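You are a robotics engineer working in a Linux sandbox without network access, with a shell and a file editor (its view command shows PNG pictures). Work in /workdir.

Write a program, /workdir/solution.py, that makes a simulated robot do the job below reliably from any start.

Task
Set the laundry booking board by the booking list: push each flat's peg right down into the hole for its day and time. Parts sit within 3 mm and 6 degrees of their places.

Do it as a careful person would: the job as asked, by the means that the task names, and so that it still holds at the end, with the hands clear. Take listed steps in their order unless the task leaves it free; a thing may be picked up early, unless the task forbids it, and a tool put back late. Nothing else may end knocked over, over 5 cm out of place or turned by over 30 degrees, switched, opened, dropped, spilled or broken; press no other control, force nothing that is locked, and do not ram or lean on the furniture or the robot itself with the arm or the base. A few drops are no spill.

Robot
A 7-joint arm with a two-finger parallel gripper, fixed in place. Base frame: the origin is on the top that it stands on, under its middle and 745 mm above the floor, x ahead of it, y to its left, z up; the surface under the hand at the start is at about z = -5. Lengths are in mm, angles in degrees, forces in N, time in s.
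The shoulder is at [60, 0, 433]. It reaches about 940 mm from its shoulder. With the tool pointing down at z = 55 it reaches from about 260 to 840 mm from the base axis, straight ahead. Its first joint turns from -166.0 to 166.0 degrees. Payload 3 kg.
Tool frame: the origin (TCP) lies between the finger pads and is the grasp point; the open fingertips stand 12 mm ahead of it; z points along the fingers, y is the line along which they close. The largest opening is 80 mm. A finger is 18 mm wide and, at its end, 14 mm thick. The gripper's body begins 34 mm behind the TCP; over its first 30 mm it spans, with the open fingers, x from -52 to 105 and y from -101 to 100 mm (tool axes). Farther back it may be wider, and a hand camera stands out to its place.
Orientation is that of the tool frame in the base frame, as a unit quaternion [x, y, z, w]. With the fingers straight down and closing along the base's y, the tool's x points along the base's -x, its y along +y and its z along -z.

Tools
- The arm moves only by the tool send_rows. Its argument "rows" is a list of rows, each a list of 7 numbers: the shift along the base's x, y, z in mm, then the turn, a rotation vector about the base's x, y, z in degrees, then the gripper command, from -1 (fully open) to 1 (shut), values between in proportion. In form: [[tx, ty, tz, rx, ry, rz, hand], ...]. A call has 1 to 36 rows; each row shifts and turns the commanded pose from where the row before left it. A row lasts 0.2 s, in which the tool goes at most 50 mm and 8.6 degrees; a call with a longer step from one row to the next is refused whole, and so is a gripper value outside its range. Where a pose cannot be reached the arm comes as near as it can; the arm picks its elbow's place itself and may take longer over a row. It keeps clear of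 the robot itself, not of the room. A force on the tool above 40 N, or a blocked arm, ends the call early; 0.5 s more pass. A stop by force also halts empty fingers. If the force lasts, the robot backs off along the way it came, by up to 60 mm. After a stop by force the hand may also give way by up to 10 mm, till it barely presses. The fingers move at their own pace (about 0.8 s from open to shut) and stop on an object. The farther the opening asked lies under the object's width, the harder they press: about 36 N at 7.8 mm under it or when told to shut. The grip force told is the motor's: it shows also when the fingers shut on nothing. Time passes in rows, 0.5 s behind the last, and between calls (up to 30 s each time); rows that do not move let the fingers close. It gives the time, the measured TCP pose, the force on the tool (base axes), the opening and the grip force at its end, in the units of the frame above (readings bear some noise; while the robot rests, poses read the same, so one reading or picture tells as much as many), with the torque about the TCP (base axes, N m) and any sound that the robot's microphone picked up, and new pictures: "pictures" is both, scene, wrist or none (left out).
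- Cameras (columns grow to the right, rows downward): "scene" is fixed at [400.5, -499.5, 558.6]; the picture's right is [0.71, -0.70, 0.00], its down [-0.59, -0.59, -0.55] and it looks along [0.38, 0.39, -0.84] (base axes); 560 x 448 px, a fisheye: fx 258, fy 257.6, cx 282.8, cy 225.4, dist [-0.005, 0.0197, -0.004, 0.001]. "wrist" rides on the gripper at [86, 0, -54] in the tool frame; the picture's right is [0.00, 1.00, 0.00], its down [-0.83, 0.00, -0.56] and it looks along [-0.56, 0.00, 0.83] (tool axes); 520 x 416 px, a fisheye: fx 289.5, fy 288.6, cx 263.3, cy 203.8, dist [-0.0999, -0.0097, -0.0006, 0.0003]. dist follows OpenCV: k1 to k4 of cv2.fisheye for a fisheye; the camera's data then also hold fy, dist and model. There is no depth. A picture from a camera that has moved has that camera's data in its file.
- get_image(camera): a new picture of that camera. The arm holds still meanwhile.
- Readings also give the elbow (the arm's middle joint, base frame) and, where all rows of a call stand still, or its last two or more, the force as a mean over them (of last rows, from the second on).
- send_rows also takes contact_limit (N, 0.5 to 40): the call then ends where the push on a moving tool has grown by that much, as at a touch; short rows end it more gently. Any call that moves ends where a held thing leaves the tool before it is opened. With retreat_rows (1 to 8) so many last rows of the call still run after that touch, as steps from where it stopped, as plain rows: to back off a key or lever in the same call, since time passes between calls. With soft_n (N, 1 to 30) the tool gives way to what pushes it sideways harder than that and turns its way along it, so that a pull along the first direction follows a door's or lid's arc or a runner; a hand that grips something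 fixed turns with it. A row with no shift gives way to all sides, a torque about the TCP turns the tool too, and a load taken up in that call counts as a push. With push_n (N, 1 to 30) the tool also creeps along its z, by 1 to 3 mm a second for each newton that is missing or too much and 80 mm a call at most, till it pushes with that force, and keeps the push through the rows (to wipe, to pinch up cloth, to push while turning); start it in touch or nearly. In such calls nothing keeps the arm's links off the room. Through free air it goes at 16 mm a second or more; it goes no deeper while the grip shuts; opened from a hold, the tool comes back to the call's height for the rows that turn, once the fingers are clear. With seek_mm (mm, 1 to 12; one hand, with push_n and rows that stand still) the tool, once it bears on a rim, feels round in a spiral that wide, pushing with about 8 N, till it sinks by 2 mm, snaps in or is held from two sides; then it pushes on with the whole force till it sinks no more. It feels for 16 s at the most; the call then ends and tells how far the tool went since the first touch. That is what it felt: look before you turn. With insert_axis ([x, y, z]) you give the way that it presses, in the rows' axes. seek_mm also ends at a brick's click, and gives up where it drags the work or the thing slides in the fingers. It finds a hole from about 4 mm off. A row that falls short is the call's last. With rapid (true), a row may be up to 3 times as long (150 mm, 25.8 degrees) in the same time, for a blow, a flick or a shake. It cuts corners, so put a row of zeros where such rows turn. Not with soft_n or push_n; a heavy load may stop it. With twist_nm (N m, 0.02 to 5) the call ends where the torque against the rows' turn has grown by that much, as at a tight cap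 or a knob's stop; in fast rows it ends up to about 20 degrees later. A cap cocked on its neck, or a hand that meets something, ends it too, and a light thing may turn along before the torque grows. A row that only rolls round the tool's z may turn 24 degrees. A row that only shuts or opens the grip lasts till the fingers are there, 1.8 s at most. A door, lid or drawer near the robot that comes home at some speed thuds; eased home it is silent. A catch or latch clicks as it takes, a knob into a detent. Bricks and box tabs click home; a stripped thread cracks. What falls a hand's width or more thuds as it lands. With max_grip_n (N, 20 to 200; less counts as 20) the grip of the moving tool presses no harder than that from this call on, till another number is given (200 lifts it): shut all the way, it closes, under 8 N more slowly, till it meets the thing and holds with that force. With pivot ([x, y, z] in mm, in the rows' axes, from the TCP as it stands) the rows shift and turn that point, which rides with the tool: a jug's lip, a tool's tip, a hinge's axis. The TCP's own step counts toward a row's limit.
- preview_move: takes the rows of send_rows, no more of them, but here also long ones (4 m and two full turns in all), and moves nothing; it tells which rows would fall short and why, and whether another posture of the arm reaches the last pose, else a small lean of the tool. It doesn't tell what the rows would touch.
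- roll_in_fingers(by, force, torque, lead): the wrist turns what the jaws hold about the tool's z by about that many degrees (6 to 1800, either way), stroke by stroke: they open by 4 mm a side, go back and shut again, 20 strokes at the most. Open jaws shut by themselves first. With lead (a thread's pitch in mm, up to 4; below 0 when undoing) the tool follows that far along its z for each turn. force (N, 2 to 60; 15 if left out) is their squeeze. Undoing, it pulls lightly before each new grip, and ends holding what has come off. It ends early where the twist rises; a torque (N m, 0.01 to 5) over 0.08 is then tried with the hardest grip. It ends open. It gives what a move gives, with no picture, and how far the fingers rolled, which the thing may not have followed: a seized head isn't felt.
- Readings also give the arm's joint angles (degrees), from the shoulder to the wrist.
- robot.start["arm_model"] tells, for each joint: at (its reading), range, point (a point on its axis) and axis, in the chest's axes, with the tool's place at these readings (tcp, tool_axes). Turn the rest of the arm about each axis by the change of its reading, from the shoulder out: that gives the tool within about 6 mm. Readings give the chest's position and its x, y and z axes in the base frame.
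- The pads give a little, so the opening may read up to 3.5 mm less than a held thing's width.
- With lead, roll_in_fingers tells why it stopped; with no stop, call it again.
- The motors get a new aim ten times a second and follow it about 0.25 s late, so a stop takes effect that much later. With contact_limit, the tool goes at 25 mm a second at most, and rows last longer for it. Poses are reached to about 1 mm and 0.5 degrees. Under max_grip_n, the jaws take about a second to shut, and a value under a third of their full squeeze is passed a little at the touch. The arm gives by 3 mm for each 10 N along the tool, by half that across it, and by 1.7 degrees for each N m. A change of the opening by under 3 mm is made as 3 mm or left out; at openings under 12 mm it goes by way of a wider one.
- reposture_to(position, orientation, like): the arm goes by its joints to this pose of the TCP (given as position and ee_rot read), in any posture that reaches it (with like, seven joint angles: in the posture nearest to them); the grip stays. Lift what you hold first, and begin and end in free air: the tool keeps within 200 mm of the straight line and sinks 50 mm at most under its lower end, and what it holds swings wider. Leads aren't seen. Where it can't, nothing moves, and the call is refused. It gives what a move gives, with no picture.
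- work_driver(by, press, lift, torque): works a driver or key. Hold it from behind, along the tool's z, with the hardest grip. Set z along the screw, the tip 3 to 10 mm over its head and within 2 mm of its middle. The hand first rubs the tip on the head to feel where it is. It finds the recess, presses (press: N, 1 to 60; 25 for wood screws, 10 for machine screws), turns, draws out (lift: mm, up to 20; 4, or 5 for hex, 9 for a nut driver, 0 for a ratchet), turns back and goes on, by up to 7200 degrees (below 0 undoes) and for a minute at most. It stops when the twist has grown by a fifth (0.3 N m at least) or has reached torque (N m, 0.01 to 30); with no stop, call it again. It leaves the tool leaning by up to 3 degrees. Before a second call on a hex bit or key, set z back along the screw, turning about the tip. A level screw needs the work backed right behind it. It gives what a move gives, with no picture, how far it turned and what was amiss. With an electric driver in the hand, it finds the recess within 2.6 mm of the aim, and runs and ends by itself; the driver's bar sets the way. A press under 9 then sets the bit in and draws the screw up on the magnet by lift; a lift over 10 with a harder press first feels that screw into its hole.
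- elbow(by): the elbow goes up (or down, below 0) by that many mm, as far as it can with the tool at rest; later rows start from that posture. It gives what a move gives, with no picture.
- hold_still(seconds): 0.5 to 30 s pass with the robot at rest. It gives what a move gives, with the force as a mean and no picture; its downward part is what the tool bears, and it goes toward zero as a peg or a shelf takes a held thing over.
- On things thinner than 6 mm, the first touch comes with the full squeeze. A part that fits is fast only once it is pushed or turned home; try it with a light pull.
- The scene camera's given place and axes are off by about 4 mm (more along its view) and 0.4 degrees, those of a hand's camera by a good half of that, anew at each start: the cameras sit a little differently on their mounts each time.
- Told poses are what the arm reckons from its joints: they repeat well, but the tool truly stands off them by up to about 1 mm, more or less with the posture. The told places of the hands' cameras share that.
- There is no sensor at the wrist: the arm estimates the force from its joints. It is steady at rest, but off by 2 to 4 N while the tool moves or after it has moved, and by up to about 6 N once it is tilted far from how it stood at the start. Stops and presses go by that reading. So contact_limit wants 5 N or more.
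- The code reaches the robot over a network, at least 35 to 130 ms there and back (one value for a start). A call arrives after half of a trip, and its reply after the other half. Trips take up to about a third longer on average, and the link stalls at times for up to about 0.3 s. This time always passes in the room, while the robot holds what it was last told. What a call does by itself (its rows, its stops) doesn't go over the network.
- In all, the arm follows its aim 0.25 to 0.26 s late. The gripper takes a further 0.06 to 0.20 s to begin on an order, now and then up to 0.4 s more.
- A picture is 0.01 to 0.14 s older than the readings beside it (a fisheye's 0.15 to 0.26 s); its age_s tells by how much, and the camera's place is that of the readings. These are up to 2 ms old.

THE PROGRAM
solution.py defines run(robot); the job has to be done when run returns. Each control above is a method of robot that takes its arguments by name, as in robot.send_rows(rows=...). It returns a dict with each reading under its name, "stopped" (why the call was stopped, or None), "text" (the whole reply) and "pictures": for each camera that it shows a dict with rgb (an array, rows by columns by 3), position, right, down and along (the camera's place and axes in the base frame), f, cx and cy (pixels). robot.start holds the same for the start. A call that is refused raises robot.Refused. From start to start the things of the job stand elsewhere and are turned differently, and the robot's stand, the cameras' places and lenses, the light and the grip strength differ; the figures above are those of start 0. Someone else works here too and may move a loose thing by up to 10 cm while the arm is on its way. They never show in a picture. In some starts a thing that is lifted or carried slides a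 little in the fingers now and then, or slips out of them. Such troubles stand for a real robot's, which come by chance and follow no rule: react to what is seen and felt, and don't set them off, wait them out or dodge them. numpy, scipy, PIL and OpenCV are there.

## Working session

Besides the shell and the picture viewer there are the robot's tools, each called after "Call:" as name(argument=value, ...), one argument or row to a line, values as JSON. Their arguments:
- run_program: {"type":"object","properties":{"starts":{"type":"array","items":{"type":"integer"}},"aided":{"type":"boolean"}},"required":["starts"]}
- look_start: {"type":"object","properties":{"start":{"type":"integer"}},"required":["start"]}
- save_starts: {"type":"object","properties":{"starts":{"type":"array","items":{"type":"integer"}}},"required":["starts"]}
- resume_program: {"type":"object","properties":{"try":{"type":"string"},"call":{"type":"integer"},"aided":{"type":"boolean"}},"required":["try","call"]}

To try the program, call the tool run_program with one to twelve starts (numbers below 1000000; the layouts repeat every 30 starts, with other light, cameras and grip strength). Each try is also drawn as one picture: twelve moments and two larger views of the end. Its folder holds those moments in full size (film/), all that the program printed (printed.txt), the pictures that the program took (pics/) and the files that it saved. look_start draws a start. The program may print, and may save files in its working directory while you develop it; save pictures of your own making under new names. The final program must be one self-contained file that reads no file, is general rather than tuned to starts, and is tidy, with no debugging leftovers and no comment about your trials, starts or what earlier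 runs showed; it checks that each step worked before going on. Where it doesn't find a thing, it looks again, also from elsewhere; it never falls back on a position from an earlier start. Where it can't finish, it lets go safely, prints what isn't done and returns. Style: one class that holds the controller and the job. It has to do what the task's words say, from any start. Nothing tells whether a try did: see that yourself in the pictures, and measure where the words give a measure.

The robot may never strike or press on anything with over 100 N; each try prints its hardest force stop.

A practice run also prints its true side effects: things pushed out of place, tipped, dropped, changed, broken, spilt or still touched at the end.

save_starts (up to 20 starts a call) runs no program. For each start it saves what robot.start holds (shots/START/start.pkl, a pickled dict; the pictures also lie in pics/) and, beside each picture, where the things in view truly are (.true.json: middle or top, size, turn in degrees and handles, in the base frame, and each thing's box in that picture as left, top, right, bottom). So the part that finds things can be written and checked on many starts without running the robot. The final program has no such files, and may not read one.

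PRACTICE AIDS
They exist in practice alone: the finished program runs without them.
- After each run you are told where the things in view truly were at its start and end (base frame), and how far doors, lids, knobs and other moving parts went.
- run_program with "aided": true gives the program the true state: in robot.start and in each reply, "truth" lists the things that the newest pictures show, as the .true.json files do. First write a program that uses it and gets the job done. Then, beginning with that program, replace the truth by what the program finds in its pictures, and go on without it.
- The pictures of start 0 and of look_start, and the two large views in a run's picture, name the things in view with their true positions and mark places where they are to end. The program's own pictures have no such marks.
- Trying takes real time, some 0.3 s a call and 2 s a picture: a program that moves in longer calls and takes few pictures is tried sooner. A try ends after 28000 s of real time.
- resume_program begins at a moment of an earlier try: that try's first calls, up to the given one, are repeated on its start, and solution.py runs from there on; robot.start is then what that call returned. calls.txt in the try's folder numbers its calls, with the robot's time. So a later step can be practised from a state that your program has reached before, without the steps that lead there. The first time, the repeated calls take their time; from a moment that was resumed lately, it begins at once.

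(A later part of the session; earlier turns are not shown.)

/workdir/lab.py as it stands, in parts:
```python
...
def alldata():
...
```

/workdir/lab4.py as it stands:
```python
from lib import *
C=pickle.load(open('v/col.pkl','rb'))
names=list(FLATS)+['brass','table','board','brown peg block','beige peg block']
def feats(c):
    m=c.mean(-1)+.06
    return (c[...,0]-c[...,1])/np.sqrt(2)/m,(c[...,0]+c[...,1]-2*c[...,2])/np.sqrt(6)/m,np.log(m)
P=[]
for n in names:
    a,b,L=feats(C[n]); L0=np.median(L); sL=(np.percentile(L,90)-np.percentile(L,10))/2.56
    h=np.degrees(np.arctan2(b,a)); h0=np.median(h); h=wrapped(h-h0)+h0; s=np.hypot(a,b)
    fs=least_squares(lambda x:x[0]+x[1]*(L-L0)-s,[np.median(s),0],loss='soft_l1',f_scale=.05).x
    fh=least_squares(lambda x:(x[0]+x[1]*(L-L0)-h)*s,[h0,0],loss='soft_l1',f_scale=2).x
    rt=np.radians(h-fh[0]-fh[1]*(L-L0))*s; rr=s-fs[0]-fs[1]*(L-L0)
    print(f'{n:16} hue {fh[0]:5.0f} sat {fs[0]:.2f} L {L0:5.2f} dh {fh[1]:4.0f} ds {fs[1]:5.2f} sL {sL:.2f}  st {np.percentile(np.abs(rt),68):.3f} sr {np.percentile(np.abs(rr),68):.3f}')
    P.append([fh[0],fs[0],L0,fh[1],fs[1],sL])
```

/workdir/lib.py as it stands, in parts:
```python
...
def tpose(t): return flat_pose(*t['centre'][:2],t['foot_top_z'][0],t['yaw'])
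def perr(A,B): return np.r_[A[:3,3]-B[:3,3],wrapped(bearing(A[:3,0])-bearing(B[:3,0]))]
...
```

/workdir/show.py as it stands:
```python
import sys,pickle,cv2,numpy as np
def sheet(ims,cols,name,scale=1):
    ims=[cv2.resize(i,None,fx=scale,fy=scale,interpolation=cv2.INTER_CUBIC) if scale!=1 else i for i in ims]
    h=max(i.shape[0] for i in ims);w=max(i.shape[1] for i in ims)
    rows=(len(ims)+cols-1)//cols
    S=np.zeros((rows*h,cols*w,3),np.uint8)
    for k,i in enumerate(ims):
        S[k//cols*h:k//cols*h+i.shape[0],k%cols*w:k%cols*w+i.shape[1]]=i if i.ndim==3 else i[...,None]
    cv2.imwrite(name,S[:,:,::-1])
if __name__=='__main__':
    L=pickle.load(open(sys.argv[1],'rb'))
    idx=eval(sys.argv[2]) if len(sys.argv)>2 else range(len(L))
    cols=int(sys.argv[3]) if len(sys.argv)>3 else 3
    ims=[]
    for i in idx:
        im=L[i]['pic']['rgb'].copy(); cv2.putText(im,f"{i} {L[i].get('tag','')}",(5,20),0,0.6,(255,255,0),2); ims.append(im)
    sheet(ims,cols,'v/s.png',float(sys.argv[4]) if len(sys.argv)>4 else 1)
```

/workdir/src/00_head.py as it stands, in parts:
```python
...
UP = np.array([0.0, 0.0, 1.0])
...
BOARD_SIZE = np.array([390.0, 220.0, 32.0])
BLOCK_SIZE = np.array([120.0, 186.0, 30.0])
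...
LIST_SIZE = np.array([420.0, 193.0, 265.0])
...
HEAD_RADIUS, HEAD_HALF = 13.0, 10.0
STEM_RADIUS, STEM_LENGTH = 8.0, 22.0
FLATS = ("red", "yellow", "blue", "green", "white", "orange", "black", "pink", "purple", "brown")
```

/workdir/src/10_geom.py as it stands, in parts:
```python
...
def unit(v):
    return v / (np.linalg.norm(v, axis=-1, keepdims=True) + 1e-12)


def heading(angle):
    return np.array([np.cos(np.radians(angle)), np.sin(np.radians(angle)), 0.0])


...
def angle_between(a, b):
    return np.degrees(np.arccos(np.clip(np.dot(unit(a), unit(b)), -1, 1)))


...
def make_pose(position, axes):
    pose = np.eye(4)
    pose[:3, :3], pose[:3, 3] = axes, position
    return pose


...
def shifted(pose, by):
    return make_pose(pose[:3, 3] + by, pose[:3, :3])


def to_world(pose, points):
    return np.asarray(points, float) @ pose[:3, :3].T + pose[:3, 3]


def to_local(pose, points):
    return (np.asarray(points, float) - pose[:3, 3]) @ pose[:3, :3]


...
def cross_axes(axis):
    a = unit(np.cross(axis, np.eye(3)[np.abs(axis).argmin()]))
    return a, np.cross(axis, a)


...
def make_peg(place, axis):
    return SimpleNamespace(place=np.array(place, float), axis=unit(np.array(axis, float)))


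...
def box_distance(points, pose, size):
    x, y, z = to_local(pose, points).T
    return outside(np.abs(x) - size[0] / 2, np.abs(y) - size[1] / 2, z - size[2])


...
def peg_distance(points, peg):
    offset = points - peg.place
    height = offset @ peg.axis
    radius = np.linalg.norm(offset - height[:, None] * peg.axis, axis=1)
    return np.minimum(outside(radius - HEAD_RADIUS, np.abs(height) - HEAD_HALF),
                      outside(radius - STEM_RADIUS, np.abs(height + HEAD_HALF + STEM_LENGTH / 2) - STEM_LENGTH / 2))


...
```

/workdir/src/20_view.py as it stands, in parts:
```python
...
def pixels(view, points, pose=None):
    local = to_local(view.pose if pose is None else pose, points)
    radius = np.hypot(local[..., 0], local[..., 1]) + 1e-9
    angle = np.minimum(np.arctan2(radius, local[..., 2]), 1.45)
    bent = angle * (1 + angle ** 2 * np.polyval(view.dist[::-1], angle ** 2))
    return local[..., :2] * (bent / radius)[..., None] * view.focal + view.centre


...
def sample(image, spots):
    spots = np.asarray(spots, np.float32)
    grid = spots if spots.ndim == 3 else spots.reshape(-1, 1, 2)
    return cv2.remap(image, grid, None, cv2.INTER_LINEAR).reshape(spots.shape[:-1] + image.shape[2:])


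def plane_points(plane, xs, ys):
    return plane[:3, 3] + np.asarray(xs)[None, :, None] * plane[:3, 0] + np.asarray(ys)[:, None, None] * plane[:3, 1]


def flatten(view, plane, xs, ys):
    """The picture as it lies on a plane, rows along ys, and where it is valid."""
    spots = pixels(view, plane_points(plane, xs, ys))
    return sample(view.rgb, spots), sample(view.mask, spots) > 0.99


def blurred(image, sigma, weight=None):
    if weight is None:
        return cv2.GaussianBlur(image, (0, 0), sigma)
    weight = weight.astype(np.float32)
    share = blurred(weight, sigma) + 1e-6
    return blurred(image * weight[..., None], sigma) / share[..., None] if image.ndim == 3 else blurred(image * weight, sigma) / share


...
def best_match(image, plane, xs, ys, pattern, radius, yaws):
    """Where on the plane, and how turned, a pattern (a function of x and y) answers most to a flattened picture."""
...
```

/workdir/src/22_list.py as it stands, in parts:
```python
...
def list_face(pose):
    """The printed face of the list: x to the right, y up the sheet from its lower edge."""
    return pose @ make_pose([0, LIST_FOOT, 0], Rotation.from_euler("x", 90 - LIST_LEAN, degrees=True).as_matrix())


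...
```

```bash
cd /workdir && python - <<'E'
s=open('src/00_head.py').read()
s=s.replace('''FLATS = ("red", "yellow", "blue", "green", "white", "orange", "black", "pink", "purple", "brown")
''','''# Colours beside the grey table's: hue, saturation, log lightness, its spread, and the hue's drift with it.
# The heads of the flats' pegs come first, in the order of the list.
COLOURS = {
    "red": (33, 1.11, -0.3, 0.55, 1), "yellow": (77, 0.86, 0.0, 0.42, 8), "blue": (-104, 0.84, -0.4, 0.55, -4),
    "green": (144, 0.74, -0.3, 0.6, 5), "white": (78, 0.07, 0.5, 0.35, 10), "orange": (51, 0.98, 0.0, 0.43, 8),
    "black": (55, 0.08, -1.6, 0.6, 7), "pink": (18, 0.41, 0.1, 0.4, -10), "purple": (-55, 0.56, -0.5, 0.55, -10),
    "brown": (50, 0.72, -0.7, 0.6, 7), "brass": (68, 0.9, -0.45, 0.52, 9), "table": (0, 0.0, -0.1, 0.42, 0),
    "dark wood": (62, 0.52, 0.15, 0.35, 8), "pale wood": (71, 0.29, 0.25, 0.35, 10)}
FLATS = tuple(COLOURS)[:10]
BRASS, TABLE, WOOD = 10, 11, 12
''')
open('src/00_head.py','w').write(s)
E
cat > src/24_things.py <<'E'
# ---------------------------------------------------------------------------------------------- colours and outlines

def table_colour(view, board):
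    image, valid = flatten(view, board, np.arange(-450, 450, 5.0), np.arange(-300, -120, 5.0))
    colours = image[valid]
    tint = np.log(colours + 10) - np.log(colours + 10).mean(1, keepdims=True)
    return np.median(colours[np.abs(tint - np.median(tint, 0)).max(1) < 0.05], 0)


def add_materials(view, grey):
    """Gives a view its colours in units of the table's and, for each material, a map of how likely it is."""
    view.colours = (view.rgb / grey).astype(np.float32)
    red, green, blue = blurred(view.colours, 0.6).transpose(2, 0, 1)
    level = (red + green + blue) / 3 + 0.06
    a, b = (red - green) / 2 ** 0.5 / level, (red + green - 2 * blue) / 6 ** 0.5 / level
    noise, light, likely = 0.012 / level, np.log(level), []
    for hue, saturation, lightness, spread, drift in COLOURS.values():
        lighter = light - lightness
        angle, expected = np.radians(hue + drift * lighter), saturation * np.exp(-0.4 * np.maximum(lighter, -0.8))
        along, across = 0.025 + 0.17 * expected + noise, 0.02 + 0.025 * expected + noise
        c, s = np.cos(angle), np.sin(angle)
        off = ((a * c + b * s - expected) / along) ** 2 + ((b * c - a * s) / across) ** 2 + (lighter / spread) ** 2
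        likely.append((1 + off / 5) ** -4 / (along * across * spread))
    likely = np.array(likely[:WOOD] + [sum(likely[WOOD:])], np.float32)
    view.materials = likely / likely.sum(0)
    return view


def box_faces(pose, size):
    """A solid as rows of an outward normal and an offset."""
    normals = np.vstack([pose[:3, :3].T, -pose[:3, :3].T])
    return np.column_stack([normals, normals @ pose[:3, 3] + [size[0] / 2, size[1] / 2, size[2], size[0] / 2, size[1] / 2, 50]])


def list_faces(pose):
    face = list_face(pose)
    return np.vstack([box_faces(pose, LIST_SIZE + [0, 8, 0]), [*face[:3, 2], face[:3, 2] @ face[:3, 3]]])


def in_sight(view, points, solids):
    """Which points lie in the free part of the picture and behind none of the solids."""
    seen = sample(view.mask, pixels(view, points)) > 0.99
    for faces in solids:
        here = points @ faces[:, :3].T - faces[:, 3] + 0.7
        there = view.pose[:3, 3] @ faces[:, :3].T - faces[:, 3] + 0.7
        crossing = here / (here - there + 1e-9)
        enter, leave = np.where(here > 0, crossing, 0).max(-1), np.where(there > 0, crossing, 1).min(-1)
        seen &= (enter > leave) | ((here > 0) & (there > 0)).any(-1)
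    return seen


def trace(view, outline, solids, reach):
    """Seeks the edges near an outline (points, tangents as long as their spacing, outward directions, materials).

    Returns, for the points in sight: the point, its normal in the picture, the edge's offset along that normal,
    how clear the edge is (0 to 1), the length that the point stands for, and the size of a pixel there.
    """
    points, tangents, outward, materials = (part[in_sight(view, outline[0], solids)] for part in outline)
    if not len(points):
        return None
    ray = points - view.pose[:3, 3]
    normals = np.cross(tangents, unit(ray))
    lengths = np.linalg.norm(normals, axis=1)
    normals = unit(normals) * np.sign((normals * outward).sum(1))[:, None]
    pixel = np.linalg.norm(ray, axis=1) / view.focal[0]
    count = int(np.ceil(2 * reach / pixel.mean())) + 2
    steps = np.arange(-count - 4, count + 5) * 0.5
    start = pixels(view, points)
    spots = start[:, None] + steps[:, None] * (pixels(view, points + pixel[:, None] * normals) - start)[:, None]
    tone, share = np.sqrt(sample(view.colours, spots) + 0.02), np.zeros(spots.shape[:2])
    for material in set(materials):
        share[materials == material] = sample(view.materials[material], spots[materials == material])
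    change = tone[:, 6:-2] - tone[:, 2:-6]
    contrast = np.linalg.norm(2.5 * change - 1.5 * change.mean(-1, keepdims=True), axis=-1) / (tone[:, 4:-4].mean(-1) + 0.3)
    crest = (contrast[:, 1:-1] >= contrast[:, :-2]) & (contrast[:, 1:-1] >= contrast[:, 2:])
    clear = (np.minimum(contrast / 0.3, 1) * np.minimum(1.4 * share[:, :-8] + 0.05, 1) * (1 - 0.5 * share[:, 8:]))[:, 1:-1] * crest
    clear *= np.exp(-0.5 * (steps[5:-5] / (0.5 * count)) ** 2)
    rows, best = np.arange(len(points)), clear.argmax(1)
    before, top, after = (contrast[rows, best + k] for k in range(3))
    offset = steps[best + 5] + np.clip(0.25 * (before - after) / np.minimum(before - 2 * top + after, -1e-9), -0.25, 0.25)
    return points, normals, offset * pixel, clear[rows, best], lengths, pixel


def fit_step(views, outline_from, solids, centre, freedom, reach):
    """The shift and the turn about a centre that bring an outline onto the pictures' edges, and how well it lay."""
    traces = [trace(view, outline_from(view.pose[:3, 3]), solids, reach) for view in views]
    if not any(traces):
        return np.zeros(3), np.eye(3), SimpleNamespace(quality=0.0, length=0.0)
    points, normals, offsets, clear, lengths, pixel = (np.concatenate(part) for part in zip(*filter(None, traces)))
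    rows = np.column_stack([normals, np.radians(np.cross(points - centre, normals))]) * freedom
    noise = 0.4 + 0.5 * pixel + 0.2 * reach
    motion = np.zeros(6)
    for _ in range(4):
        weights = clear * lengths / 3 / (noise ** 2 + (offsets - rows @ motion) ** 2)
        motion = np.linalg.solve((rows.T * weights) @ rows + np.eye(6), rows.T @ (weights * offsets))
    motion *= freedom
    match = SimpleNamespace(quality=clear @ lengths / (lengths.sum() + 1e-9), length=lengths.sum())
    return motion[:3], Rotation.from_rotvec(motion[3:], degrees=True).as_matrix(), match


# ---------------------------------------------------------------------------------------------- the blocks

def block_outline(pose, eye):
    parts = []
    for axis, side in itertools.product((0, 1), (1, -1)):
        outward, along = side * pose[:3, axis], pose[:3, 1 - axis]
        run = np.arange(6, BLOCK_SIZE[1 - axis] - 4, 6.0) - BLOCK_SIZE[1 - axis] / 2
        foot = pose[:3, 3] + outward * BLOCK_SIZE[axis] / 2
        height = 0 if (eye - foot) @ outward > 0 else BLOCK_SIZE[2]
        parts += [(foot + height * UP + distance * along, 6 * along, outward, WOOD) for distance in run]
    return [np.array(part) for part in zip(*parts)]


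def fit_block(views, pose, solids, reaches):
    for reach in reaches:
        shift, turn, match = fit_step(views, lambda eye: block_outline(pose, eye), solids + [box_faces(pose, BLOCK_SIZE)],
                                      pose[:3, 3], np.array([5, 5, 0, 0, 0, 3.0]), reach)
        pose = make_pose(pose[:3, 3] + shift, turn @ pose[:3, :3])
    return pose, match


def block_pattern(x, y):
    edge = np.maximum(np.abs(x) - BLOCK_SIZE[0] / 2, np.abs(y) - BLOCK_SIZE[1] / 2)
    inside, around = edge < 0, (edge > 0) & (edge < 24)
    return np.array([inside / inside.sum() - around / around.sum()])


def overhead(views, plane, xs, ys, solids, materials):
    """Maps of materials on a plane, as means over the pictures, and how much of each cell was seen."""
    points = plane_points(plane, xs, ys)
    total, seen = np.zeros((len(materials),) + points.shape[:2], np.float32), np.zeros(points.shape[:2], np.float32)
    for view in views:
        ray = view.pose[:3, 3] - points
        weight = in_sight(view, points, solids) * unit(ray)[..., 2] ** 2 * 400 / np.maximum(np.linalg.norm(ray, axis=-1), 300)
        spots = pixels(view, points)
        total += weight * np.array([sample(view.materials[material], spots) for material in materials])
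        seen += weight
    return total / (seen + 0.02), seen


def spot_blocks(views, board, solids):
    """The poses of the peg blocks that the pictures show."""
    plane, xs, ys = shifted(board, BLOCK_SIZE[2] * UP), np.arange(-680, 680, 4.0), np.arange(-480, 400, 4.0)
    wood, blocks = overhead(views, plane, xs, ys, solids, [WOOD])[0], []
    for _ in range(4):
        value, pose = best_match(wood, plane, xs, ys, block_pattern, 150, range(0, 180, 4))
        pose = shifted(pose, -BLOCK_SIZE[2] * UP)
        wood[0][box_distance(plane_points(plane, xs, ys).reshape(-1, 3), pose, BLOCK_SIZE).reshape(wood[0].shape) < 10] = 0
        pose, match = fit_block(views, pose, solids, (8, 5, 3, 2, 2))
        if value > 0.3 and match.quality > 0.3:
            blocks.append(pose)
        if value < 0.3 or len(blocks) == 2:
            break
    return blocks


E
cat > t7.py <<'E'
from lab import *; import time
ims=[]
for d in alldata():
    g=table_colour(d.views[0],d.board); t=time.time()
    V=[add_materials(v,g) for v in d.views if v.tag in('survey','board0')]; t1=time.time()
    S=[box_faces(d.board,BOARD_SIZE),list_faces(d.list)]
    K=spot_blocks(V,d.board,S); out=[]
    for k in K:
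        tk=min(d.blocks.values(),key=lambda b:np.linalg.norm(b[:3,3]-k[:3,3])); e=perr(k,tk); e[3]=(e[3]+90)%180-90
        out.append((e[[0,1,3]],round(fit_block(V,k,S,[2])[1].quality,2),[round(fit_block([v],k,S,[3])[1].quality,1) for v in V]))
    print(d.s,g/d.white,round(t1-t,1),round(time.time()-t1,1),*out)
    if d.s in(1,9,18):
        pal=np.array([(255,0,0),(255,255,0),(0,0,255),(0,255,0),(255,255,255),(255,128,0),(0,0,0),(255,150,200),(150,0,255),(110,50,20),(0,255,255),(110,110,110),(200,170,120)],float)
        for v in (V[3],V[5]): ims+=[np.uint8(np.einsum('khw,kc->hwc',v.materials,pal))]
sheet(ims,3,'v/s.png')
E
python t7.py
```

```text
1 [1.39 1.4  1.4 ] 0.8 1.0 (array([-0.7 ,  0.62, -0.25]), np.float64(0.89), [np.float64(0.9), 0.0, 0.0, 0.0, np.float64(0.5), np.float64(1.0), np.float64(1.0), np.float64(1.0)]) (array([-0.91, -0.22,  0.03]), np.float64(0.72), [np.float64(0.5), np.float64(0.7), np.float64(1.0), np.float64(1.0), np.float64(0.1), 0.0, 0.0, 0.0])
3 [0.93 0.93 0.94] 1.3 1.6 (array([-0.1 ,  0.68,  0.04]), np.float64(0.77), [np.float64(0.5), np.float64(0.9), np.float64(0.9), np.float64(0.9), np.float64(0.2), 0.0, 0.0, np.float64(0.1)]) (array([1.19, 0.13, 0.09]), np.float64(0.88), [np.float64(0.9), 0.0, 0.0, 0.0, np.float64(0.6), np.float64(1.0), np.float64(1.0), np.float64(1.0)])
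4 [0.91 0.91 0.91] 1.0 1.7 (array([-0.19,  0.32,  0.1 ]), np.float64(0.88), [np.float64(0.8), 0.0, 0.0, np.float64(1.0), np.float64(0.8), np.float64(1.0), np.float64(0.9), np.float64(0.9)]) (array([ 0.42,  0.48, -0.08]), np.float64(0.68), [np.float64(0.2), np.float64(0.9), np.float64(0.9), np.float64(0.8), np.float64(0.2), np.float64(0.3), 0.0, 0.0])
9 [1.08 1.08 1.07] 1.1 1.6 (array([ 2.13,  0.35, -0.38]), np.float64(0.73), [np.float64(0.5), np.float64(0.8), np.float64(0.9), np.float64(0.9), np.float64(0.4), 0.0, 0.0, 0.0]) (array([-3.15,  0.13, -0.45]), np.float64(0.75), [np.float64(0.8), 0.0, 0.0, 0.0, 0.0, np.float64(0.8), np.float64(0.6), np.float64(0.9)])
10 [1.14 1.14 1.13] 0.9 1.5 (array([ 0.05,  1.17, -0.13]), np.float64(0.92), [np.float64(0.9), 0.0, 0.0, 0.0, np.float64(0.8), np.float64(1.0), np.float64(1.0), np.float64(0.9)]) (array([-0.4 ,  0.11, -0.24]), np.float64(0.72), [np.float64(0.5), np.float64(0.8), np.float64(0.9), np.float64(0.9), np.float64(0.2), 0.0, 0.0, 0.0])
16 [1.04 1.04 1.04] 1.0 1.6 (array([-0.24, -1.45, -0.13]), np.float64(0.74), [np.float64(0.6), np.float64(0.9), np.float64(0.9), np.float64(1.0), np.float64(0.3), np.float64(0.4), 0.0, 0.0]) (array([-0.86,  0.25, -0.06]), np.float64(0.85), [np.float64(0.7), 0.0, 0.0, np.float64(0.7), np.float64(0.7), np.float64(1.0), np.float64(0.9), np.float64(1.0)])
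18 [0.95 0.95 0.94] 0.8 1.4 (array([-0.34,  0.04,  0.17]), np.float64(0.8), [np.float64(0.5), np.float64(0.9), np.float64(1.0), np.float64(0.9), np.float64(0.3), 0.0, 0.0, np.float64(0.0)]) (array([0.48, 0.29, 0.57]), np.float64(0.93), [np.float64(0.9), 0.0, 0.0, 0.0, np.float64(0.8), np.float64(1.0), np.float64(1.0), np.float64(1.0)])
20 [0.93 0.92 0.92] 0.6 1.3 (array([ 1.94,  0.84, -0.51]), np.float64(0.87), [np.float64(0.8), 0.0, 0.0, 0.0, np.float64(0.7), np.float64(1.0), np.float64(0.9), np.float64(0.9)]) (array([-2.19,  0.75, -0.38]), np.float64(0.68), [np.float64(0.5), np.float64(0.7), np.float64(0.9), np.float64(0.9), np.float64(0.3), np.float64(0.5), 0.0, 0.0])
21 [0.91 0.92 0.94] 0.7 1.2 (array([ 1.9 , -0.26,  0.85]), np.float64(0.7), [np.float64(0.5), 0.0, 0.0, 0.0, np.float64(0.4), np.float64(0.8), np.float64(0.8), np.float64(0.9)]) (array([-2.18, -0.11,  0.43]), np.float64(0.76), [np.float64(0.6), np.float64(0.7), np.float64(0.9), np.float64(0.9), np.float64(0.3), 0.0, 0.0, 0.0])
22 [1.03 1.02 1.02] 0.7 1.3 (array([-1.8 ,  0.78,  0.35]), np.float64(0.76), [np.float64(0.4), np.float64(0.8), np.float64(0.9), np.float64(0.9), np.float64(0.1), np.float64(0.7), 0.0, 0.0]) (array([ 0.15, -1.95,  0.66]), np.float64(0.72), [np.float64(0.6), 0.0, 0.0, 0.0, np.float64(0.6), np.float64(0.8), np.float64(0.7), np.float64(0.9)])
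25 [0.91 0.92 0.94] 0.7 1.3 (array([-0.23,  0.55, -0.09]), np.float64(0.9), [np.float64(0.8), 0.0, 0.0, 0.0, np.float64(0.7), np.float64(1.0), np.float64(1.0), np.float64(0.9)]) (array([-0.66,  1.44,  0.25]), np.float64(0.73), [np.float64(0.4), np.float64(0.8), np.float64(0.9), np.float64(0.9), np.float64(0.2), 0.0, 0.0, 0.0])
26 [1.   0.99 0.99] 0.6 1.5 (array([ 1.33, -0.4 , -0.77]), np.float64(0.71), [np.float64(0.5), np.float64(0.7), np.float64(0.9), np.float64(0.9), np.float64(0.2), np.float64(0.6), 0.0, 0.0]) (array([-1.43, -0.27, -0.21]), np.float64(0.59), [np.float64(0.5), 0.0, 0.0, np.float64(0.8), np.float64(0.5), np.float64(0.7), np.float64(0.5), np.float64(0.7)])
27 [0.99 1.   1.  ] 0.6 1.2 (array([ 1.03,  1.79, -0.27]), np.float64(0.92), [np.float64(0.9), 0.0, 0.0, 0.0, np.float64(0.3), np.float64(1.0), np.float64(1.0), np.float64(1.0)]) (array([-0.74, -1.05, -0.4 ]), np.float64(0.75), [np.float64(0.6), np.float64(0.8), np.float64(0.9), np.float64(0.9), np.float64(0.4), np.float64(0.3), np.float64(0.2), 0.0])
29 [0.94 0.94 0.95] 0.6 1.3 (array([ 2.36,  0.24, -0.42]), np.float64(0.93), [np.float64(0.9), 0.0, 0.0, 0.0, np.float64(0.8), np.float64(1.0), np.float64(1.0), np.float64(1.0)]) (array([-1.22,  0.74, -0.37]), np.float64(0.74), [np.float64(0.5), np.float64(0.8), np.float64(0.9), np.float64(1.0), np.float64(0.2), 0.0, 0.0, 0.0])
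```

View /workdir/v/s.png

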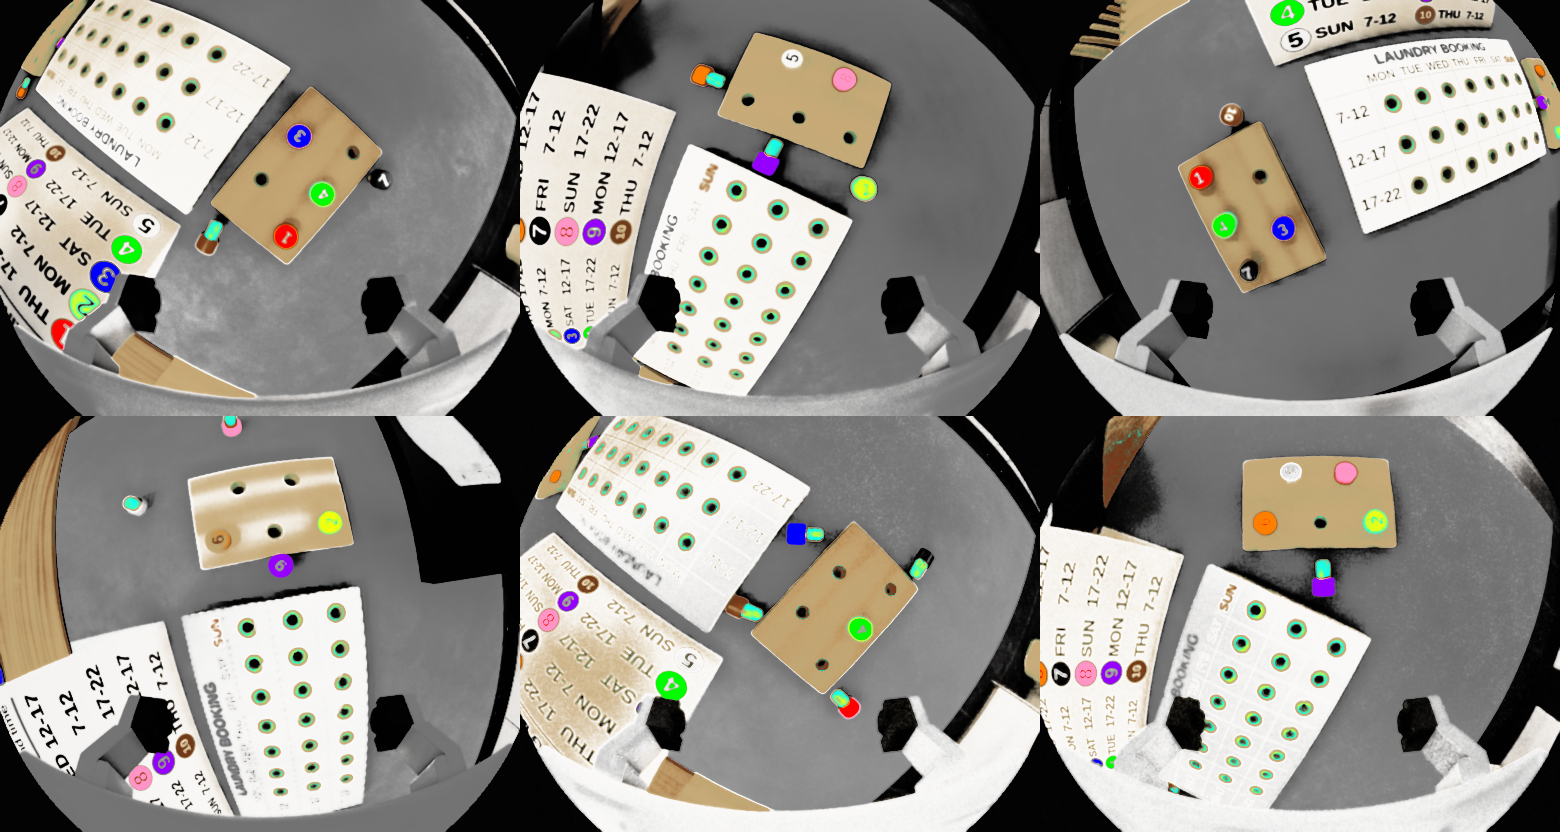

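```bash
cd /workdir && sed -i 's/C=B@np.linalg.inv(tpose(T\[.booking board.\]))/C=np.eye(4)/' lab.py && rm v/tp.pkl && python lab.py && python lab2.py && python lab4.py && cat > src/26_pegs.py <<'E'
# ---------------------------------------------------------------------------------------------- the pegs

def peg_outline(peg, eye, number):
    """The outline of a peg's head and stem as seen from the eye."""
    axis, height = peg.axis, (eye - peg.place) @ peg.axis
    aside = eye - peg.place - height * axis + 1e-3 * cross_axes(axis)[0]
    u, w, away = unit(aside), np.cross(axis, unit(aside)), np.linalg.norm(aside)
    tip, parts = -HEAD_HALF - STEM_LENGTH + 0.5, []
    for radius, low, high, material in ((HEAD_RADIUS, -HEAD_HALF, HEAD_HALF, number), (STEM_RADIUS, tip, -HEAD_HALF, BRASS)):
        count = int(2 * radius)
        angles = (np.arange(count)[:, None] + 0.5) * 2 * np.pi / count
        radial, round_it = np.cos(angles) * u + np.sin(angles) * w, np.cos(angles) * w - np.sin(angles) * u
        facing = away * np.cos(angles[:, 0]) > radius
        for end, way in ((low, -1), (high, 1)):
            edge = facing != (way * (height - end) > 0)
            rim = radius - (0.9 if end == tip else 0)
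            parts.append((peg.place + end * axis + rim * radial[edge], round_it[edge] * 2 * np.pi * rim / count,
                          radial[edge] + way * axis, np.full(edge.sum(), material)))
        if away > radius:
            run = np.linspace(low + 2, high - 2.5, 6)[:, None]
            for way in (-1, 1):
                normal = radius / away * u + way * np.sqrt(1 - (radius / away) ** 2) * w
                parts.append((peg.place + run * axis + radius * normal, np.tile(axis * (high - low) / 6, (6, 1)),
                              np.tile(normal, (6, 1)), np.full(6, material)))
    outline = [np.concatenate(part) for part in zip(*parts)]
    toward = outline[0] + np.arange(2, 36, 3.0)[:, None, None] * unit(eye - outline[0])
    free = peg_distance(toward.reshape(-1, 3), peg).reshape(len(toward), -1).min(0) > -0.7
    return [part[free] for part in outline]


def fit_peg(views, peg, number, solids, freedom, reaches):
    """A peg brought onto the pictures; it carries how well it lies there and how much of it they bear out."""
    for reach in reaches:
        shift, turn, match = fit_step(views, lambda eye: peg_outline(peg, eye, number), solids, peg.place, np.array(freedom), reach)
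        peg = make_peg(peg.place + shift, turn @ peg.axis)
    peg.quality, peg.length = match.quality, match.length
    peg.evidence = (match.quality - 0.3) * match.length / max(len(views), 1)
    return peg


def views_of(views, place, most=4):
    """The pictures that show a place best."""
    showing = [view for view in views if sample(view.mask, pixels(view, place[None]))[0] > 0.99]
    return sorted(showing, key=lambda view: np.linalg.norm(view.pose[:3, 3] - place) / unit(view.pose[:3, 3] - place)[2])[:most]


def resting_peg(views, spot, ground, number, solids, in_hole):
    """The best of the ways in which a peg may rest with its head near a spot, on ground of that height."""
    def at(height, axis):
        return make_peg([spot[0], spot[1], ground + height], axis)

    def best(pegs, freedom, reaches):
        return max((fit_peg(views, peg, number, solids, freedom, reaches) for peg in pegs), key=lambda peg: peg.evidence)

    standing = [at(HEAD_HALF + STEM_LENGTH, UP), at(HEAD_HALF, -UP)] + [at(HEAD_HALF, UP)] * in_hole
    lying = best([at(HEAD_RADIUS, heading(yaw)) for yaw in range(0, 360, 30)], LYING, (5, 3))
    leaning = best([at(25, UP + 1.2 * heading(yaw)) for yaw in range(0, 360, 45)], LOOSE, (5, 3))
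    found = max(best(standing, STANDING, (6, 4, 2, 2)), best([lying], LYING, (3, 2, 2)), key=lambda peg: peg.evidence)
    loose = best([leaning, found], LOOSE, (3, 2, 2, 2))
    return loose if len(views) > 1 and loose.evidence > 1.25 * found.evidence + 4 else found


def head_spots(views, board, solids, numbers, ground_at, table):
    """For each flat, the places at which the pictures show a patch of its colour as large as a head."""
    xs, ys = np.arange(-660, 660, 3.0), np.arange(-480, 400, 3.0)
    radius = np.hypot(*np.meshgrid(*[np.arange(-8, 9) * 3.0] * 2))
    disc, around = (radius > 4) & (radius < 12.5), (radius > 17) & (radius < 24)
    kernel = (disc / disc.sum() - 0.7 * around / around.sum()).astype(np.float32)
    places = plane_points(board, xs, ys).reshape(-1, 3)
    raised = (ground_at(places) > board[2, 3] + 1).reshape(len(ys), len(xs))
    scores = np.zeros((len(numbers), len(ys), len(xs)), np.float32)
    for height, where in ((16, ~raised), (36, ~raised), (46, raised)):
        maps, seen = overhead(views, shifted(board, height * UP), xs, ys, solids, numbers)
        where = where & (table(places) < 20).reshape(raised.shape)
        scores = np.maximum(scores, [cv2.filter2D(layer, -1, kernel) * where for layer in maps])
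    spots = []
    for score in scores:
        rows, columns = np.nonzero((score == cv2.dilate(score, np.ones((11, 11), np.uint8))) & (score > max(0.05, 0.3 * score.max())))
        order = np.argsort(-score[rows, columns])[:4]
        spots.append(to_world(board, np.column_stack([xs[columns], ys[rows], 0 * rows])[order]))
    return spots


E
cat >> src/00_head.py <<'E'
E
python - <<'E'
s=open('/workdir/src/00_head.py').read()
s=s.replace("BRASS, TABLE, WOOD = 10, 11, 12\n","""BRASS, TABLE, WOOD = 10, 11, 12
# How far a fit may shift a peg along x, y, z and turn it about them.
STANDING, LYING, LOOSE = (5, 5, 0, 0, 0, 0), (5, 5, 0, 0, 0, 15), (5, 5, 4, 12, 12, 12)
""")
open('/workdir/src/00_head.py','w').write(s)
E
cat > t8.py <<'E'
from lab import *; import time,sys
sel=eval(sys.argv[1]) if len(sys.argv)>1 else None
for d in alldata():
    if sel and d.s not in sel: continue
    g=table_colour(d.views[0],d.board); t=time.time()
    V=[add_materials(v,g) for v in d.views if v.tag in('survey','board0')]
    S=[box_faces(d.board,BOARD_SIZE),list_faces(d.list)]
    K=spot_blocks(V,d.board,S); S+=[box_faces(k,BLOCK_SIZE) for k in K]
    def ground(P):
        z=np.full(len(P),d.board[2,3])
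        for p,sz in [(d.board,BOARD_SIZE)]+[(k,BLOCK_SIZE) for k in K]: z+=sz[2]*(box_distance(P,p,sz)<0)
        return z
    def table(P):
        q=to_local(d.board,P); return np.hypot(np.maximum(np.abs(q[:,0])-600,0),np.maximum(np.abs(q[:,1]+50)-400,0))
    t=time.time(); SP=head_spots(V,d.board,S,range(10),ground,table); t1=time.time(); out=[]
    for n,f in enumerate(FLATS):
        R=[]
        for k,sp in enumerate(SP[n]):
            z=ground(sp[None])[0]; W=views_of(V,sp+UP*(z-sp[2]+20))
            p=resting_peg(W,sp,z,n,S,z>d.board[2,3]+1); p.k=k; R.append(p)
        R.sort(key=lambda p:-p.evidence); tp=d.pegs.get(f)
        if not R: out.append(f+' NONE'); continue
        p=R[0]; e=np.linalg.norm(p.place-tp.place); a=angle_between(p.axis,tp.axis)
        out.append(f"{f[:3]}{'!!!' if e>3 or a>8 else ''}[{p.k}/{len(R)}] e{e:.1f} a{a:.0f} q{p.quality:.2f} {p.evidence:.0f}"+(f"/{R[1].evidence:.0f}" if len(R)>1 else ''))
    print(d.s,round(t1-t,1),round(time.time()-t1,1),' | '.join(out),flush=True)
E
python t8.py
```

```text
35
red              hue    33 sat 1.09 L -0.26 dh    1 ds -0.60 sL 0.55  st 0.033 sr 0.248
yellow           hue    77 sat 0.85 L  0.01 dh    8 ds -0.25 sL 0.40  st 0.037 sr 0.123
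blue             hue  -104 sat 0.80 L -0.39 dh   -4 ds -0.30 sL 0.52  st 0.040 sr 0.258
green            hue   144 sat 0.72 L -0.26 dh    5 ds -0.25 sL 0.59  st 0.090 sr 0.167
white            hue    77 sat 0.08 L  0.46 dh   13 ds -0.16 sL 0.37  st 0.014 sr 0.049
orange           hue    52 sat 0.97 L -0.06 dh    9 ds -0.50 sL 0.42  st 0.046 sr 0.208
black            hue    55 sat 0.15 L -1.47 dh    8 ds -0.05 sL 0.81  st 0.036 sr 0.126
pink             hue    19 sat 0.40 L  0.09 dh  -10 ds -0.28 sL 0.39  st 0.048 sr 0.092
purple           hue   -55 sat 0.54 L -0.46 dh   -9 ds -0.18 sL 0.58  st 0.081 sr 0.189
brown            hue    51 sat 0.70 L -0.61 dh    7 ds -0.36 sL 0.68  st 0.033 sr 0.154
brass            hue    68 sat 0.89 L -0.45 dh   10 ds -0.31 sL 0.52  st 0.047 sr 0.126
table            hue   -22 sat 0.02 L -0.06 dh  -48 ds -0.03 sL 0.35  st 0.032 sr 0.014
board            hue    83 sat 0.08 L  0.55 dh    8 ds -0.03 sL 0.15  st 0.016 sr 0.038
brown peg block  hue    62 sat 0.52 L  0.18 dh    8 ds -0.24 sL 0.22  st 0.028 sr 0.075
beige peg block  hue    71 sat 0.29 L  0.29 dh   10 ds -0.20 sL 0.21  st 0.019 sr 0.064Traceback (most recent call last):
  File "/workdir/t8.py", line 20, in <module>
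    p=resting_peg(W,sp,z,n,S,z>d.board[2,3]+1); p.k=k; R.append(p)
  File "src", line 709, in resting_peg
TypeError: can't multiply sequence by non-int of type 'numpy.bool'
```

```bash
cd /workdir && sed -i 's/\[at(HEAD_HALF, UP)\] \* in_hole/([at(HEAD_HALF, UP)] if in_hole else [])/' src/26_pegs.py && python t8.py
```

```text
1 5.7 8.0 red[0/1] e2.5 a0 q0.92 56 | yel[0/1] e2.1 a0 q0.81 60 | blu[0/1] e2.7 a0 q0.92 58 | gre[0/1] e2.5 a0 q0.95 55 | whi[0/4] e2.0 a0 q0.64 32/6 | ora[0/1] e1.0 a7 q0.85 83 | bla!!![1/4] e417.9 a90 q0.45 10/-4 | pin[0/1] e2.6 a0 q0.81 48 | pur[0/1] e2.5 a4 q0.84 78 | bro[0/4] e2.4 a0 q0.89 90/19
3 5.6 10.5 red[0/1] e1.1 a0 q0.56 38 | yel[0/4] e1.2 a0 q0.72 60/-2 | blu[0/1] e1.1 a0 q0.83 51 | gre[0/1] e1.4 a1 q0.78 72 | whi[0/4] e0.7 a0 q0.74 41/16 | ora[0/1] e0.6 a0 q0.92 58 | bla!!![3/4] e562.8 a62 q0.41 11/4 | pin[0/1] e0.3 a0 q0.78 70 | pur[0/1] e1.0 a0 q0.92 58 | bro[0/4] e1.6 a1 q0.77 71/9
4 5.4 7.6 red[0/1] e1.3 a0 q0.85 58 | yel[0/1] e1.8 a0 q0.87 54 | blu[0/1] e1.1 a0 q0.93 54 | gre[0/1] e1.4 a0 q0.95 60 | whi[0/4] e2.0 a0 q0.77 44/5 | ora[0/1] e2.3 a0 q0.85 52 | bla!!![2/4] e484.3 a90 q0.47 18/1 | pin[0/1] e1.8 a0 q0.82 71 | pur[0/1] e2.1 a0 q0.89 55 | bro[1/4] e1.8 a0 q0.62 46/11
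9 7.1 7.9 red[0/1] e2.5 a0 q0.93 59 | yel[0/1] e1.6 a0 q0.96 61 | blu[0/1] e2.4 a0 q0.89 56 | gre[0/1] e2.4 a0 q0.94 60 | whi!!![3/4] e311.4 a112 q0.44 15/4 | ora[0/3] e1.8 a0 q0.46 14/2 | bla!!![1/4] e378.5 a90 q0.41 7/-9 | pin[0/1] e1.1 a0 q0.74 57 | pur[0/1] e1.5 a0 q0.88 56 | bro[1/4] e2.7 a0 q0.69 43/8
10 5.1 6.3 red[0/1] e2.1 a0 q0.64 45 | yel!!![0/1] e3.4 a0 q0.93 53 | blu!!![0/1] e3.6 a0 q0.82 50 | gre!!![0/1] e3.1 a0 q0.84 43 | whi!!![0/4] e3.4 a0 q0.65 33/14 | ora!!![0/1] e3.2 a0 q0.78 55 | bla!!![2/4] e362.5 a90 q0.39 7/-9 | pin!!![0/1] e3.3 a0 q0.79 45 | pur[0/1] e2.7 a0 q0.93 58 | bro!!![0/4] e537.3 a90 q0.43 6/4
16 5.3 7.2 red[0/1] e2.1 a0 q0.92 57 | yel[0/1] e1.7 a0 q0.85 52 | blu[0/1] e2.3 a0 q0.81 59 | gre[0/1] e2.2 a0 q0.71 60 | whi[0/4] e1.6 a0 q0.71 37/11 | ora[0/1] e1.3 a0 q0.70 38 | bla[3/4] e2.5 a0 q0.74 44/20 | pin[0/1] e1.5 a0 q0.71 38 | pur[0/1] e1.9 a0 q0.91 57 | bro!!![0/4] e2.7 a10 q0.66 39/16
18 5.6 8.7 red[0/1] e2.4 a0 q0.83 81 | yel[0/2] e2.8 a0 q0.88 54/3 | blu[0/1] e2.0 a4 q0.83 76 | gre[0/1] e1.9 a0 q0.93 59 | whi[0/4] e2.2 a0 q0.81 47/18 | ora[0/1] e2.6 a0 q0.93 59 | bla!!![3/4] e3.1 a0 q0.71 57/14 | pin[0/1] e2.2 a0 q0.80 46 | pur[0/1] e1.6 a4 q0.84 83 | bro[1/4] e2.2 a3 q0.83 70/12
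20 4.2 5.4 red[0/1] e2.0 a0 q0.85 52 | yel[0/2] e0.9 a0 q0.74 64/-8 | blu[0/1] e0.5 a0 q0.66 52 | gre[0/1] e1.1 a0 q0.87 53 | whi!!![3/4] e288.4 a90 q0.49 8/7 | ora[0/1] e2.2 a0 q0.75 48 | bla!!![0/4] e1028.2 a0 q0.42 16/3 | pin[0/1] e1.7 a3 q0.83 81 | pur[0/1] e1.5 a0 q0.91 57 | bro!!![0/4] e930.4 a0 q0.43 18/17
21 5.3 7.6 red[0/1] e2.7 a0 q0.93 59 | yel[0/1] e2.6 a8 q0.71 63 | blu!!![0/1] e3.1 a0 q0.91 58 | gre[0/1] e2.5 a0 q0.95 61 | whi!!![0/4] e388.0 a86 q0.43 7/2 | ora[0/1] e2.1 a0 q0.69 42 | bla!!![0/4] e456.2 a90 q0.45 19/7 | pin[0/1] e1.7 a0 q0.79 48 | pur[0/1] e2.0 a0 q0.93 59 | bro[1/4] e2.2 a0 q0.64 31/4
22 5.2 8.3 red!!![0/1] e3.0 a0 q0.90 54 | yel[0/1] e2.5 a0 q0.83 50 | blu[0/1] e1.8 a0 q0.85 58 | gre[0/1] e2.4 a0 q0.92 58 | whi!!![1/4] e222.4 a43 q0.45 7/7 | ora[0/2] e2.9 a0 q0.36 7/-16 | bla!!![0/4] e629.1 a90 q0.48 13/7 | pin[0/1] e1.8 a0 q0.65 33 | pur[0/1] e2.5 a0 q0.82 50 | bro[2/4] e3.0 a0 q0.68 36/9
25 4.0 5.3 red[0/1] e0.8 a0 q0.85 60 | yel[0/1] e0.7 a0 q0.89 55 | blu[0/1] e1.2 a0 q0.95 61 | gre[0/1] e1.5 a0 q0.95 61 | whi[0/4] e1.1 a0 q0.76 43/8 | ora[0/1] e1.5 a0 q0.81 49 | bla!!![1/4] e545.7 a90 q0.42 13/13 | pin[0/1] e1.0 a0 q0.77 65 | pur[0/1] e2.4 a6 q0.79 58 | bro!!![2/4] e645.9 a90 q0.41 15/6
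26 5.1 8.9 red[0/1] e1.6 a0 q0.87 53 | yel[0/1] e1.9 a0 q0.90 56 | blu[0/1] e1.8 a0 q0.94 60 | gre[0/1] e1.4 a0 q0.93 59 | whi!!![2/4] e230.8 a83 q0.43 5/4 | ora[0/1] e1.6 a4 q0.60 46 | bla!!![2/4] e555.8 a70 q0.40 11/-2 | pin[0/1] e1.2 a0 q0.64 32 | pur[0/1] e1.6 a0 q0.94 59 | bro[3/4] e2.1 a0 q0.72 39/1
27 4.9 7.0 red[0/1] e1.9 a0 q0.85 83 | yel!!![0/3] e3.3 a0 q0.81 68/-5 | blu[0/1] e2.6 a0 q0.76 56 | gre[0/1] e1.7 a0 q0.93 59 | whi[0/4] e2.1 a0 q0.70 38/16 | ora[0/1] e2.3 a0 q0.94 60 | bla!!![3/4] e563.5 a180 q0.41 14/11 | pin!!![0/1] e3.1 a0 q0.82 55 | pur[0/1] e2.4 a0 q0.93 59 | bro!!![0/4] e928.4 a0 q0.51 28/26
29 4.9 5.6 red[0/1] e0.8 a0 q0.62 46 | yel[0/1] e0.7 a0 q0.90 56 | blu[0/1] e1.9 a0 q0.91 58 | gre[0/1] e1.7 a0 q0.85 54 | whi[0/4] e0.8 a0 q0.70 38/13 | ora[0/1] e0.7 a5 q0.86 84 | bla!!![0/4] e575.9 a90 q0.42 9/5 | pin[0/1] e1.5 a0 q0.83 50 | pur[0/1] e1.4 a0 q0.90 56 | bro[2/4] e2.0 a0 q0.75 42/11
```

```bash
cd /workdir && cat > t9.py <<'E'
from lab import *; import time,sys
out=[]
for d in alldata():
    g=table_colour(d.views[0],d.board)
    V=[add_materials(v,g) for v in d.views if v.tag in('survey','board0')]
    S=[box_faces(d.board,BOARD_SIZE),list_faces(d.list)]
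    K=spot_blocks(V,d.board,S); S+=[box_faces(k,BLOCK_SIZE) for k in K]
    xs, ys = np.arange(-600, 600, 3.0), np.arange(-440, 340, 3.0); P=plane_points(d.board, xs, ys).reshape(-1, 3)
    raised=np.min([box_distance(P,p,sz) for p,sz in [(d.board,BOARD_SIZE)]+[(k,BLOCK_SIZE) for k in K]],0).reshape(len(ys),len(xs))<0
    M=[overhead(V,shifted(d.board,h*UP),xs,ys,S,range(13)) for h in (18,41,50)]
    out.append((d.s,[(np.float16(a),b) for a,b in M],raised,{f:to_local(d.board,p.place) for f,p in d.pegs.items()}))
    E=[]
    for n,f in enumerate(FLATS):
        tp=d.pegs[f]
        if abs(tp.axis[2])>.99:
            p=fit_peg(views_of(V,tp.place),tp,n,S,STANDING,(4,2,2)); q=fit_peg(views_of(V,tp.place),p,n,S,(5,5,5,0,0,0),(3,2,2,2)); E.append(np.r_[(p.place-tp.place)[:2],q.place-tp.place])
    print(d.s,'board',perr(d.board,tpose(d.T['booking board'])),'peg mean',np.mean(E,0),'sd',np.std(E,0))
pickle.dump(out,open('v/ov.pkl','wb'))
print(d.T['red booking peg'],d.T['booking board'])
E
python t9.py
```

```text
1 board [-1.53  0.87 -0.12  0.04] peg mean [-2.12  0.92 -2.09  0.92 -0.81] sd [0.35 0.31 0.34 0.28 1.12]
3 board [-0.35  0.58 -0.09  0.01] peg mean [-0.12  0.64 -0.03  0.66 -0.15] sd [0.54 0.32 0.5  0.31 2.53]
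4 board [-1.33  0.58 -0.24  0.18] peg mean [-1.21  0.94 -1.42  0.85 -1.58] sd [0.26 0.72 0.5  0.77 2.96]
9 board [-0.76  1.35 -0.23  0.59] peg mean [-1.26  1.28 -1.3   1.38 -1.06] sd [0.98 0.32 0.91 0.38 2.87]
10 board [-1.43  1.24 -1.72  0.16] peg mean [-1.37  1.89 -1.53  2.05 -0.31] sd [0.63 0.5  0.51 0.31 3.04]
16 board [-0.1  -1.74 -0.49  0.1 ] peg mean [-0.48 -1.76 -0.43 -1.8   0.61] sd [0.43 0.35 0.56 0.31 1.22]
18 board [ 0.46  1.75 -1.11  0.03] peg mean [ 0.41  2.02  0.37  1.95 -2.91] sd [0.34 0.36 0.29 0.35 1.43]
20 board [-0.73  0.64  0.14  0.35] peg mean [-0.69  0.46 -0.56  0.42  1.58] sd [0.72 1.13 0.78 1.19 2.53]
21 board [-0.44  1.88 -0.85 -0.35] peg mean [-0.81  1.96 -0.75  2.01 -0.68] sd [0.62 0.48 0.66 0.53 1.53]
22 board [ 0.03  2.38 -0.84 -0.28] peg mean [-0.86  1.96 -0.91  2.13 -1.04] sd [0.59 0.64 0.63 0.46 2.82]
25 board [-0.39 -0.99 -0.64  0.05] peg mean [-0.7  -0.22 -0.7  -0.26 -0.44] sd [0.42 0.49 0.41 0.42 0.65]
26 board [-1.67 -0.08 -0.41  0.26] peg mean [-1.39 -0.32 -1.38 -0.26 -1.05] sd [0.37 0.24 0.39 0.25 2.09]
27 board [ 1.2   1.72 -0.05  0.28] peg mean [1.83 1.92 1.62 1.84 0.41] sd [0.93 0.48 0.44 0.4  2.66]
29 board [0.08 1.05 0.55 0.29] peg mean [0.15 1.01 0.18 1.1  0.35] sd [0.19 0.76 0.18 0.67 2.85]
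{'name': 'red booking peg', 'centre': [454.0, -544.0, 16.0], 'size': [26.0, 26.0, 42.0], 'yaw': 147.0, 'tilt': 180, 'foot_top_z': [-5.0, 37.0]} {'name': 'booking board', 'centre': [478.0, -118.0, 11.0], 'size': [390.0, 220.0, 32.0], 'yaw': 88.0, 'tilt': 0, 'foot_top_z': [-5.0, 27.0]}
```

```bash
cd /workdir && cat > t10.py <<'E'
from lib import *; import time
D=pickle.load(open('v/ov.pkl','rb'))
xs, ys = np.arange(-600, 600, 3.0), np.arange(-440, 340, 3.0)
x,y=np.meshgrid(*[np.arange(-8,9)*3.]*2); r=np.hypot(x,y); an=np.arctan2(y,x)
def kernels(ri,ro,n,wo):
    K=[]
    for k in range(n):
        w=np.maximum(np.cos(an-2*np.pi*k/n),0)**4; a=w*np.exp(-.5*((r-ri)/1.8)**2); b=w*np.exp(-.5*((r-ro)/2)**2)
        K.append(np.float32(a/a.sum()-wo*b/b.sum()))
    return K
def test(ri,ro,n,wo,mode,cls=(4,5,6,9),hs=(0,1,2)):
    K=kernels(ri,ro,n,wo); ranks={c:[] for c in cls}
    for s,M,raised,TP in D:
        for c in cls:
            sc=0
            for h,((m,seen),where) in enumerate(zip(M,(~raised,~raised,raised))):
                R=np.sort([cv2.filter2D(np.float32(m[c]),-1,k) for k in K],0)
                v={'min':R[0],'2':R[:3].mean(0),'geo':np.exp(np.log(np.maximum(R,0)+.03).mean(0))}[mode]
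                sc=np.maximum(sc,v*where*(seen>.15))
            rows,cols=np.nonzero((sc==cv2.dilate(sc,np.ones((9,9),np.uint8)))&(sc>0.01)); o=np.argsort(-sc[rows,cols])
            dd=np.hypot(xs[cols[o]]-TP[FLATS[c]][0],ys[rows[o]]-TP[FLATS[c]][1]); k=np.flatnonzero(dd<7)
            ranks[c].append(int(k[0]) if len(k) else 99)
    print(ri,ro,n,wo,mode); [print('   ',FLATS[c],v) for c,v in ranks.items()]
for a in [(10.5,18,8,1,'min'),(10.5,18,8,1,'2'),(10.5,18,8,1,'geo'),(10.5,20,8,.7,'2'),(11,17,8,.7,'geo')]: test(*a)
E
python t10.py
```

```text
10.5 18 8 1 min
    white [0, 0, 0, 15, 0, 0, 0, 26, 3, 27, 0, 99, 0, 0]
    orange [0, 0, 0, 1, 0, 0, 0, 0, 0, 0, 0, 0, 0, 0]
    black [0, 2, 1, 0, 99, 0, 11, 12, 1, 2, 0, 1, 99, 3]
    brown [0, 0, 0, 0, 7, 0, 0, 1, 99, 1, 0, 1, 7, 0]
10.5 18 8 1 2
    white [0, 0, 0, 20, 0, 0, 0, 24, 0, 17, 0, 99, 0, 0]
    orange [0, 0, 0, 99, 0, 0, 0, 0, 0, 0, 0, 0, 0, 0]
    black [0, 14, 1, 0, 42, 0, 2, 15, 3, 2, 0, 3, 99, 4]
    brown [0, 0, 0, 1, 0, 0, 0, 3, 1, 1, 0, 1, 3, 0]
10.5 18 8 1 geo
    white [0, 0, 0, 7, 0, 0, 0, 7, 0, 18, 0, 99, 0, 0]
    orange [0, 0, 0, 0, 0, 0, 0, 0, 0, 0, 0, 0, 0, 0]
    black [0, 15, 0, 2, 24, 0, 1, 13, 8, 1, 0, 2, 99, 6]
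    brown [0, 0, 0, 1, 0, 0, 0, 2, 1, 2, 0, 1, 6, 0]
10.5 20 8 0.7 2
    white [0, 0, 0, 88, 0, 0, 0, 99, 15, 55, 0, 99, 0, 0]
    orange [0, 0, 0, 0, 0, 0, 0, 0, 0, 0, 0, 0, 0, 0]
    black [3, 52, 29, 8, 63, 12, 49, 40, 42, 70, 5, 7, 99, 56]
    brown [0, 0, 1, 3, 0, 0, 0, 3, 0, 0, 0, 1, 5, 0]
11 17 8 0.7 geo
    white [0, 0, 0, 79, 0, 0, 0, 64, 17, 58, 0, 99, 0, 0]
    orange [0, 0, 0, 0, 0, 0, 0, 0, 0, 0, 0, 0, 0, 0]
    black [12, 56, 23, 15, 43, 2, 37, 40, 54, 61, 3, 7, 99, 60]
    brown [0, 0, 2, 2, 0, 0, 0, 2, 2, 1, 0, 1, 3, 0]
```

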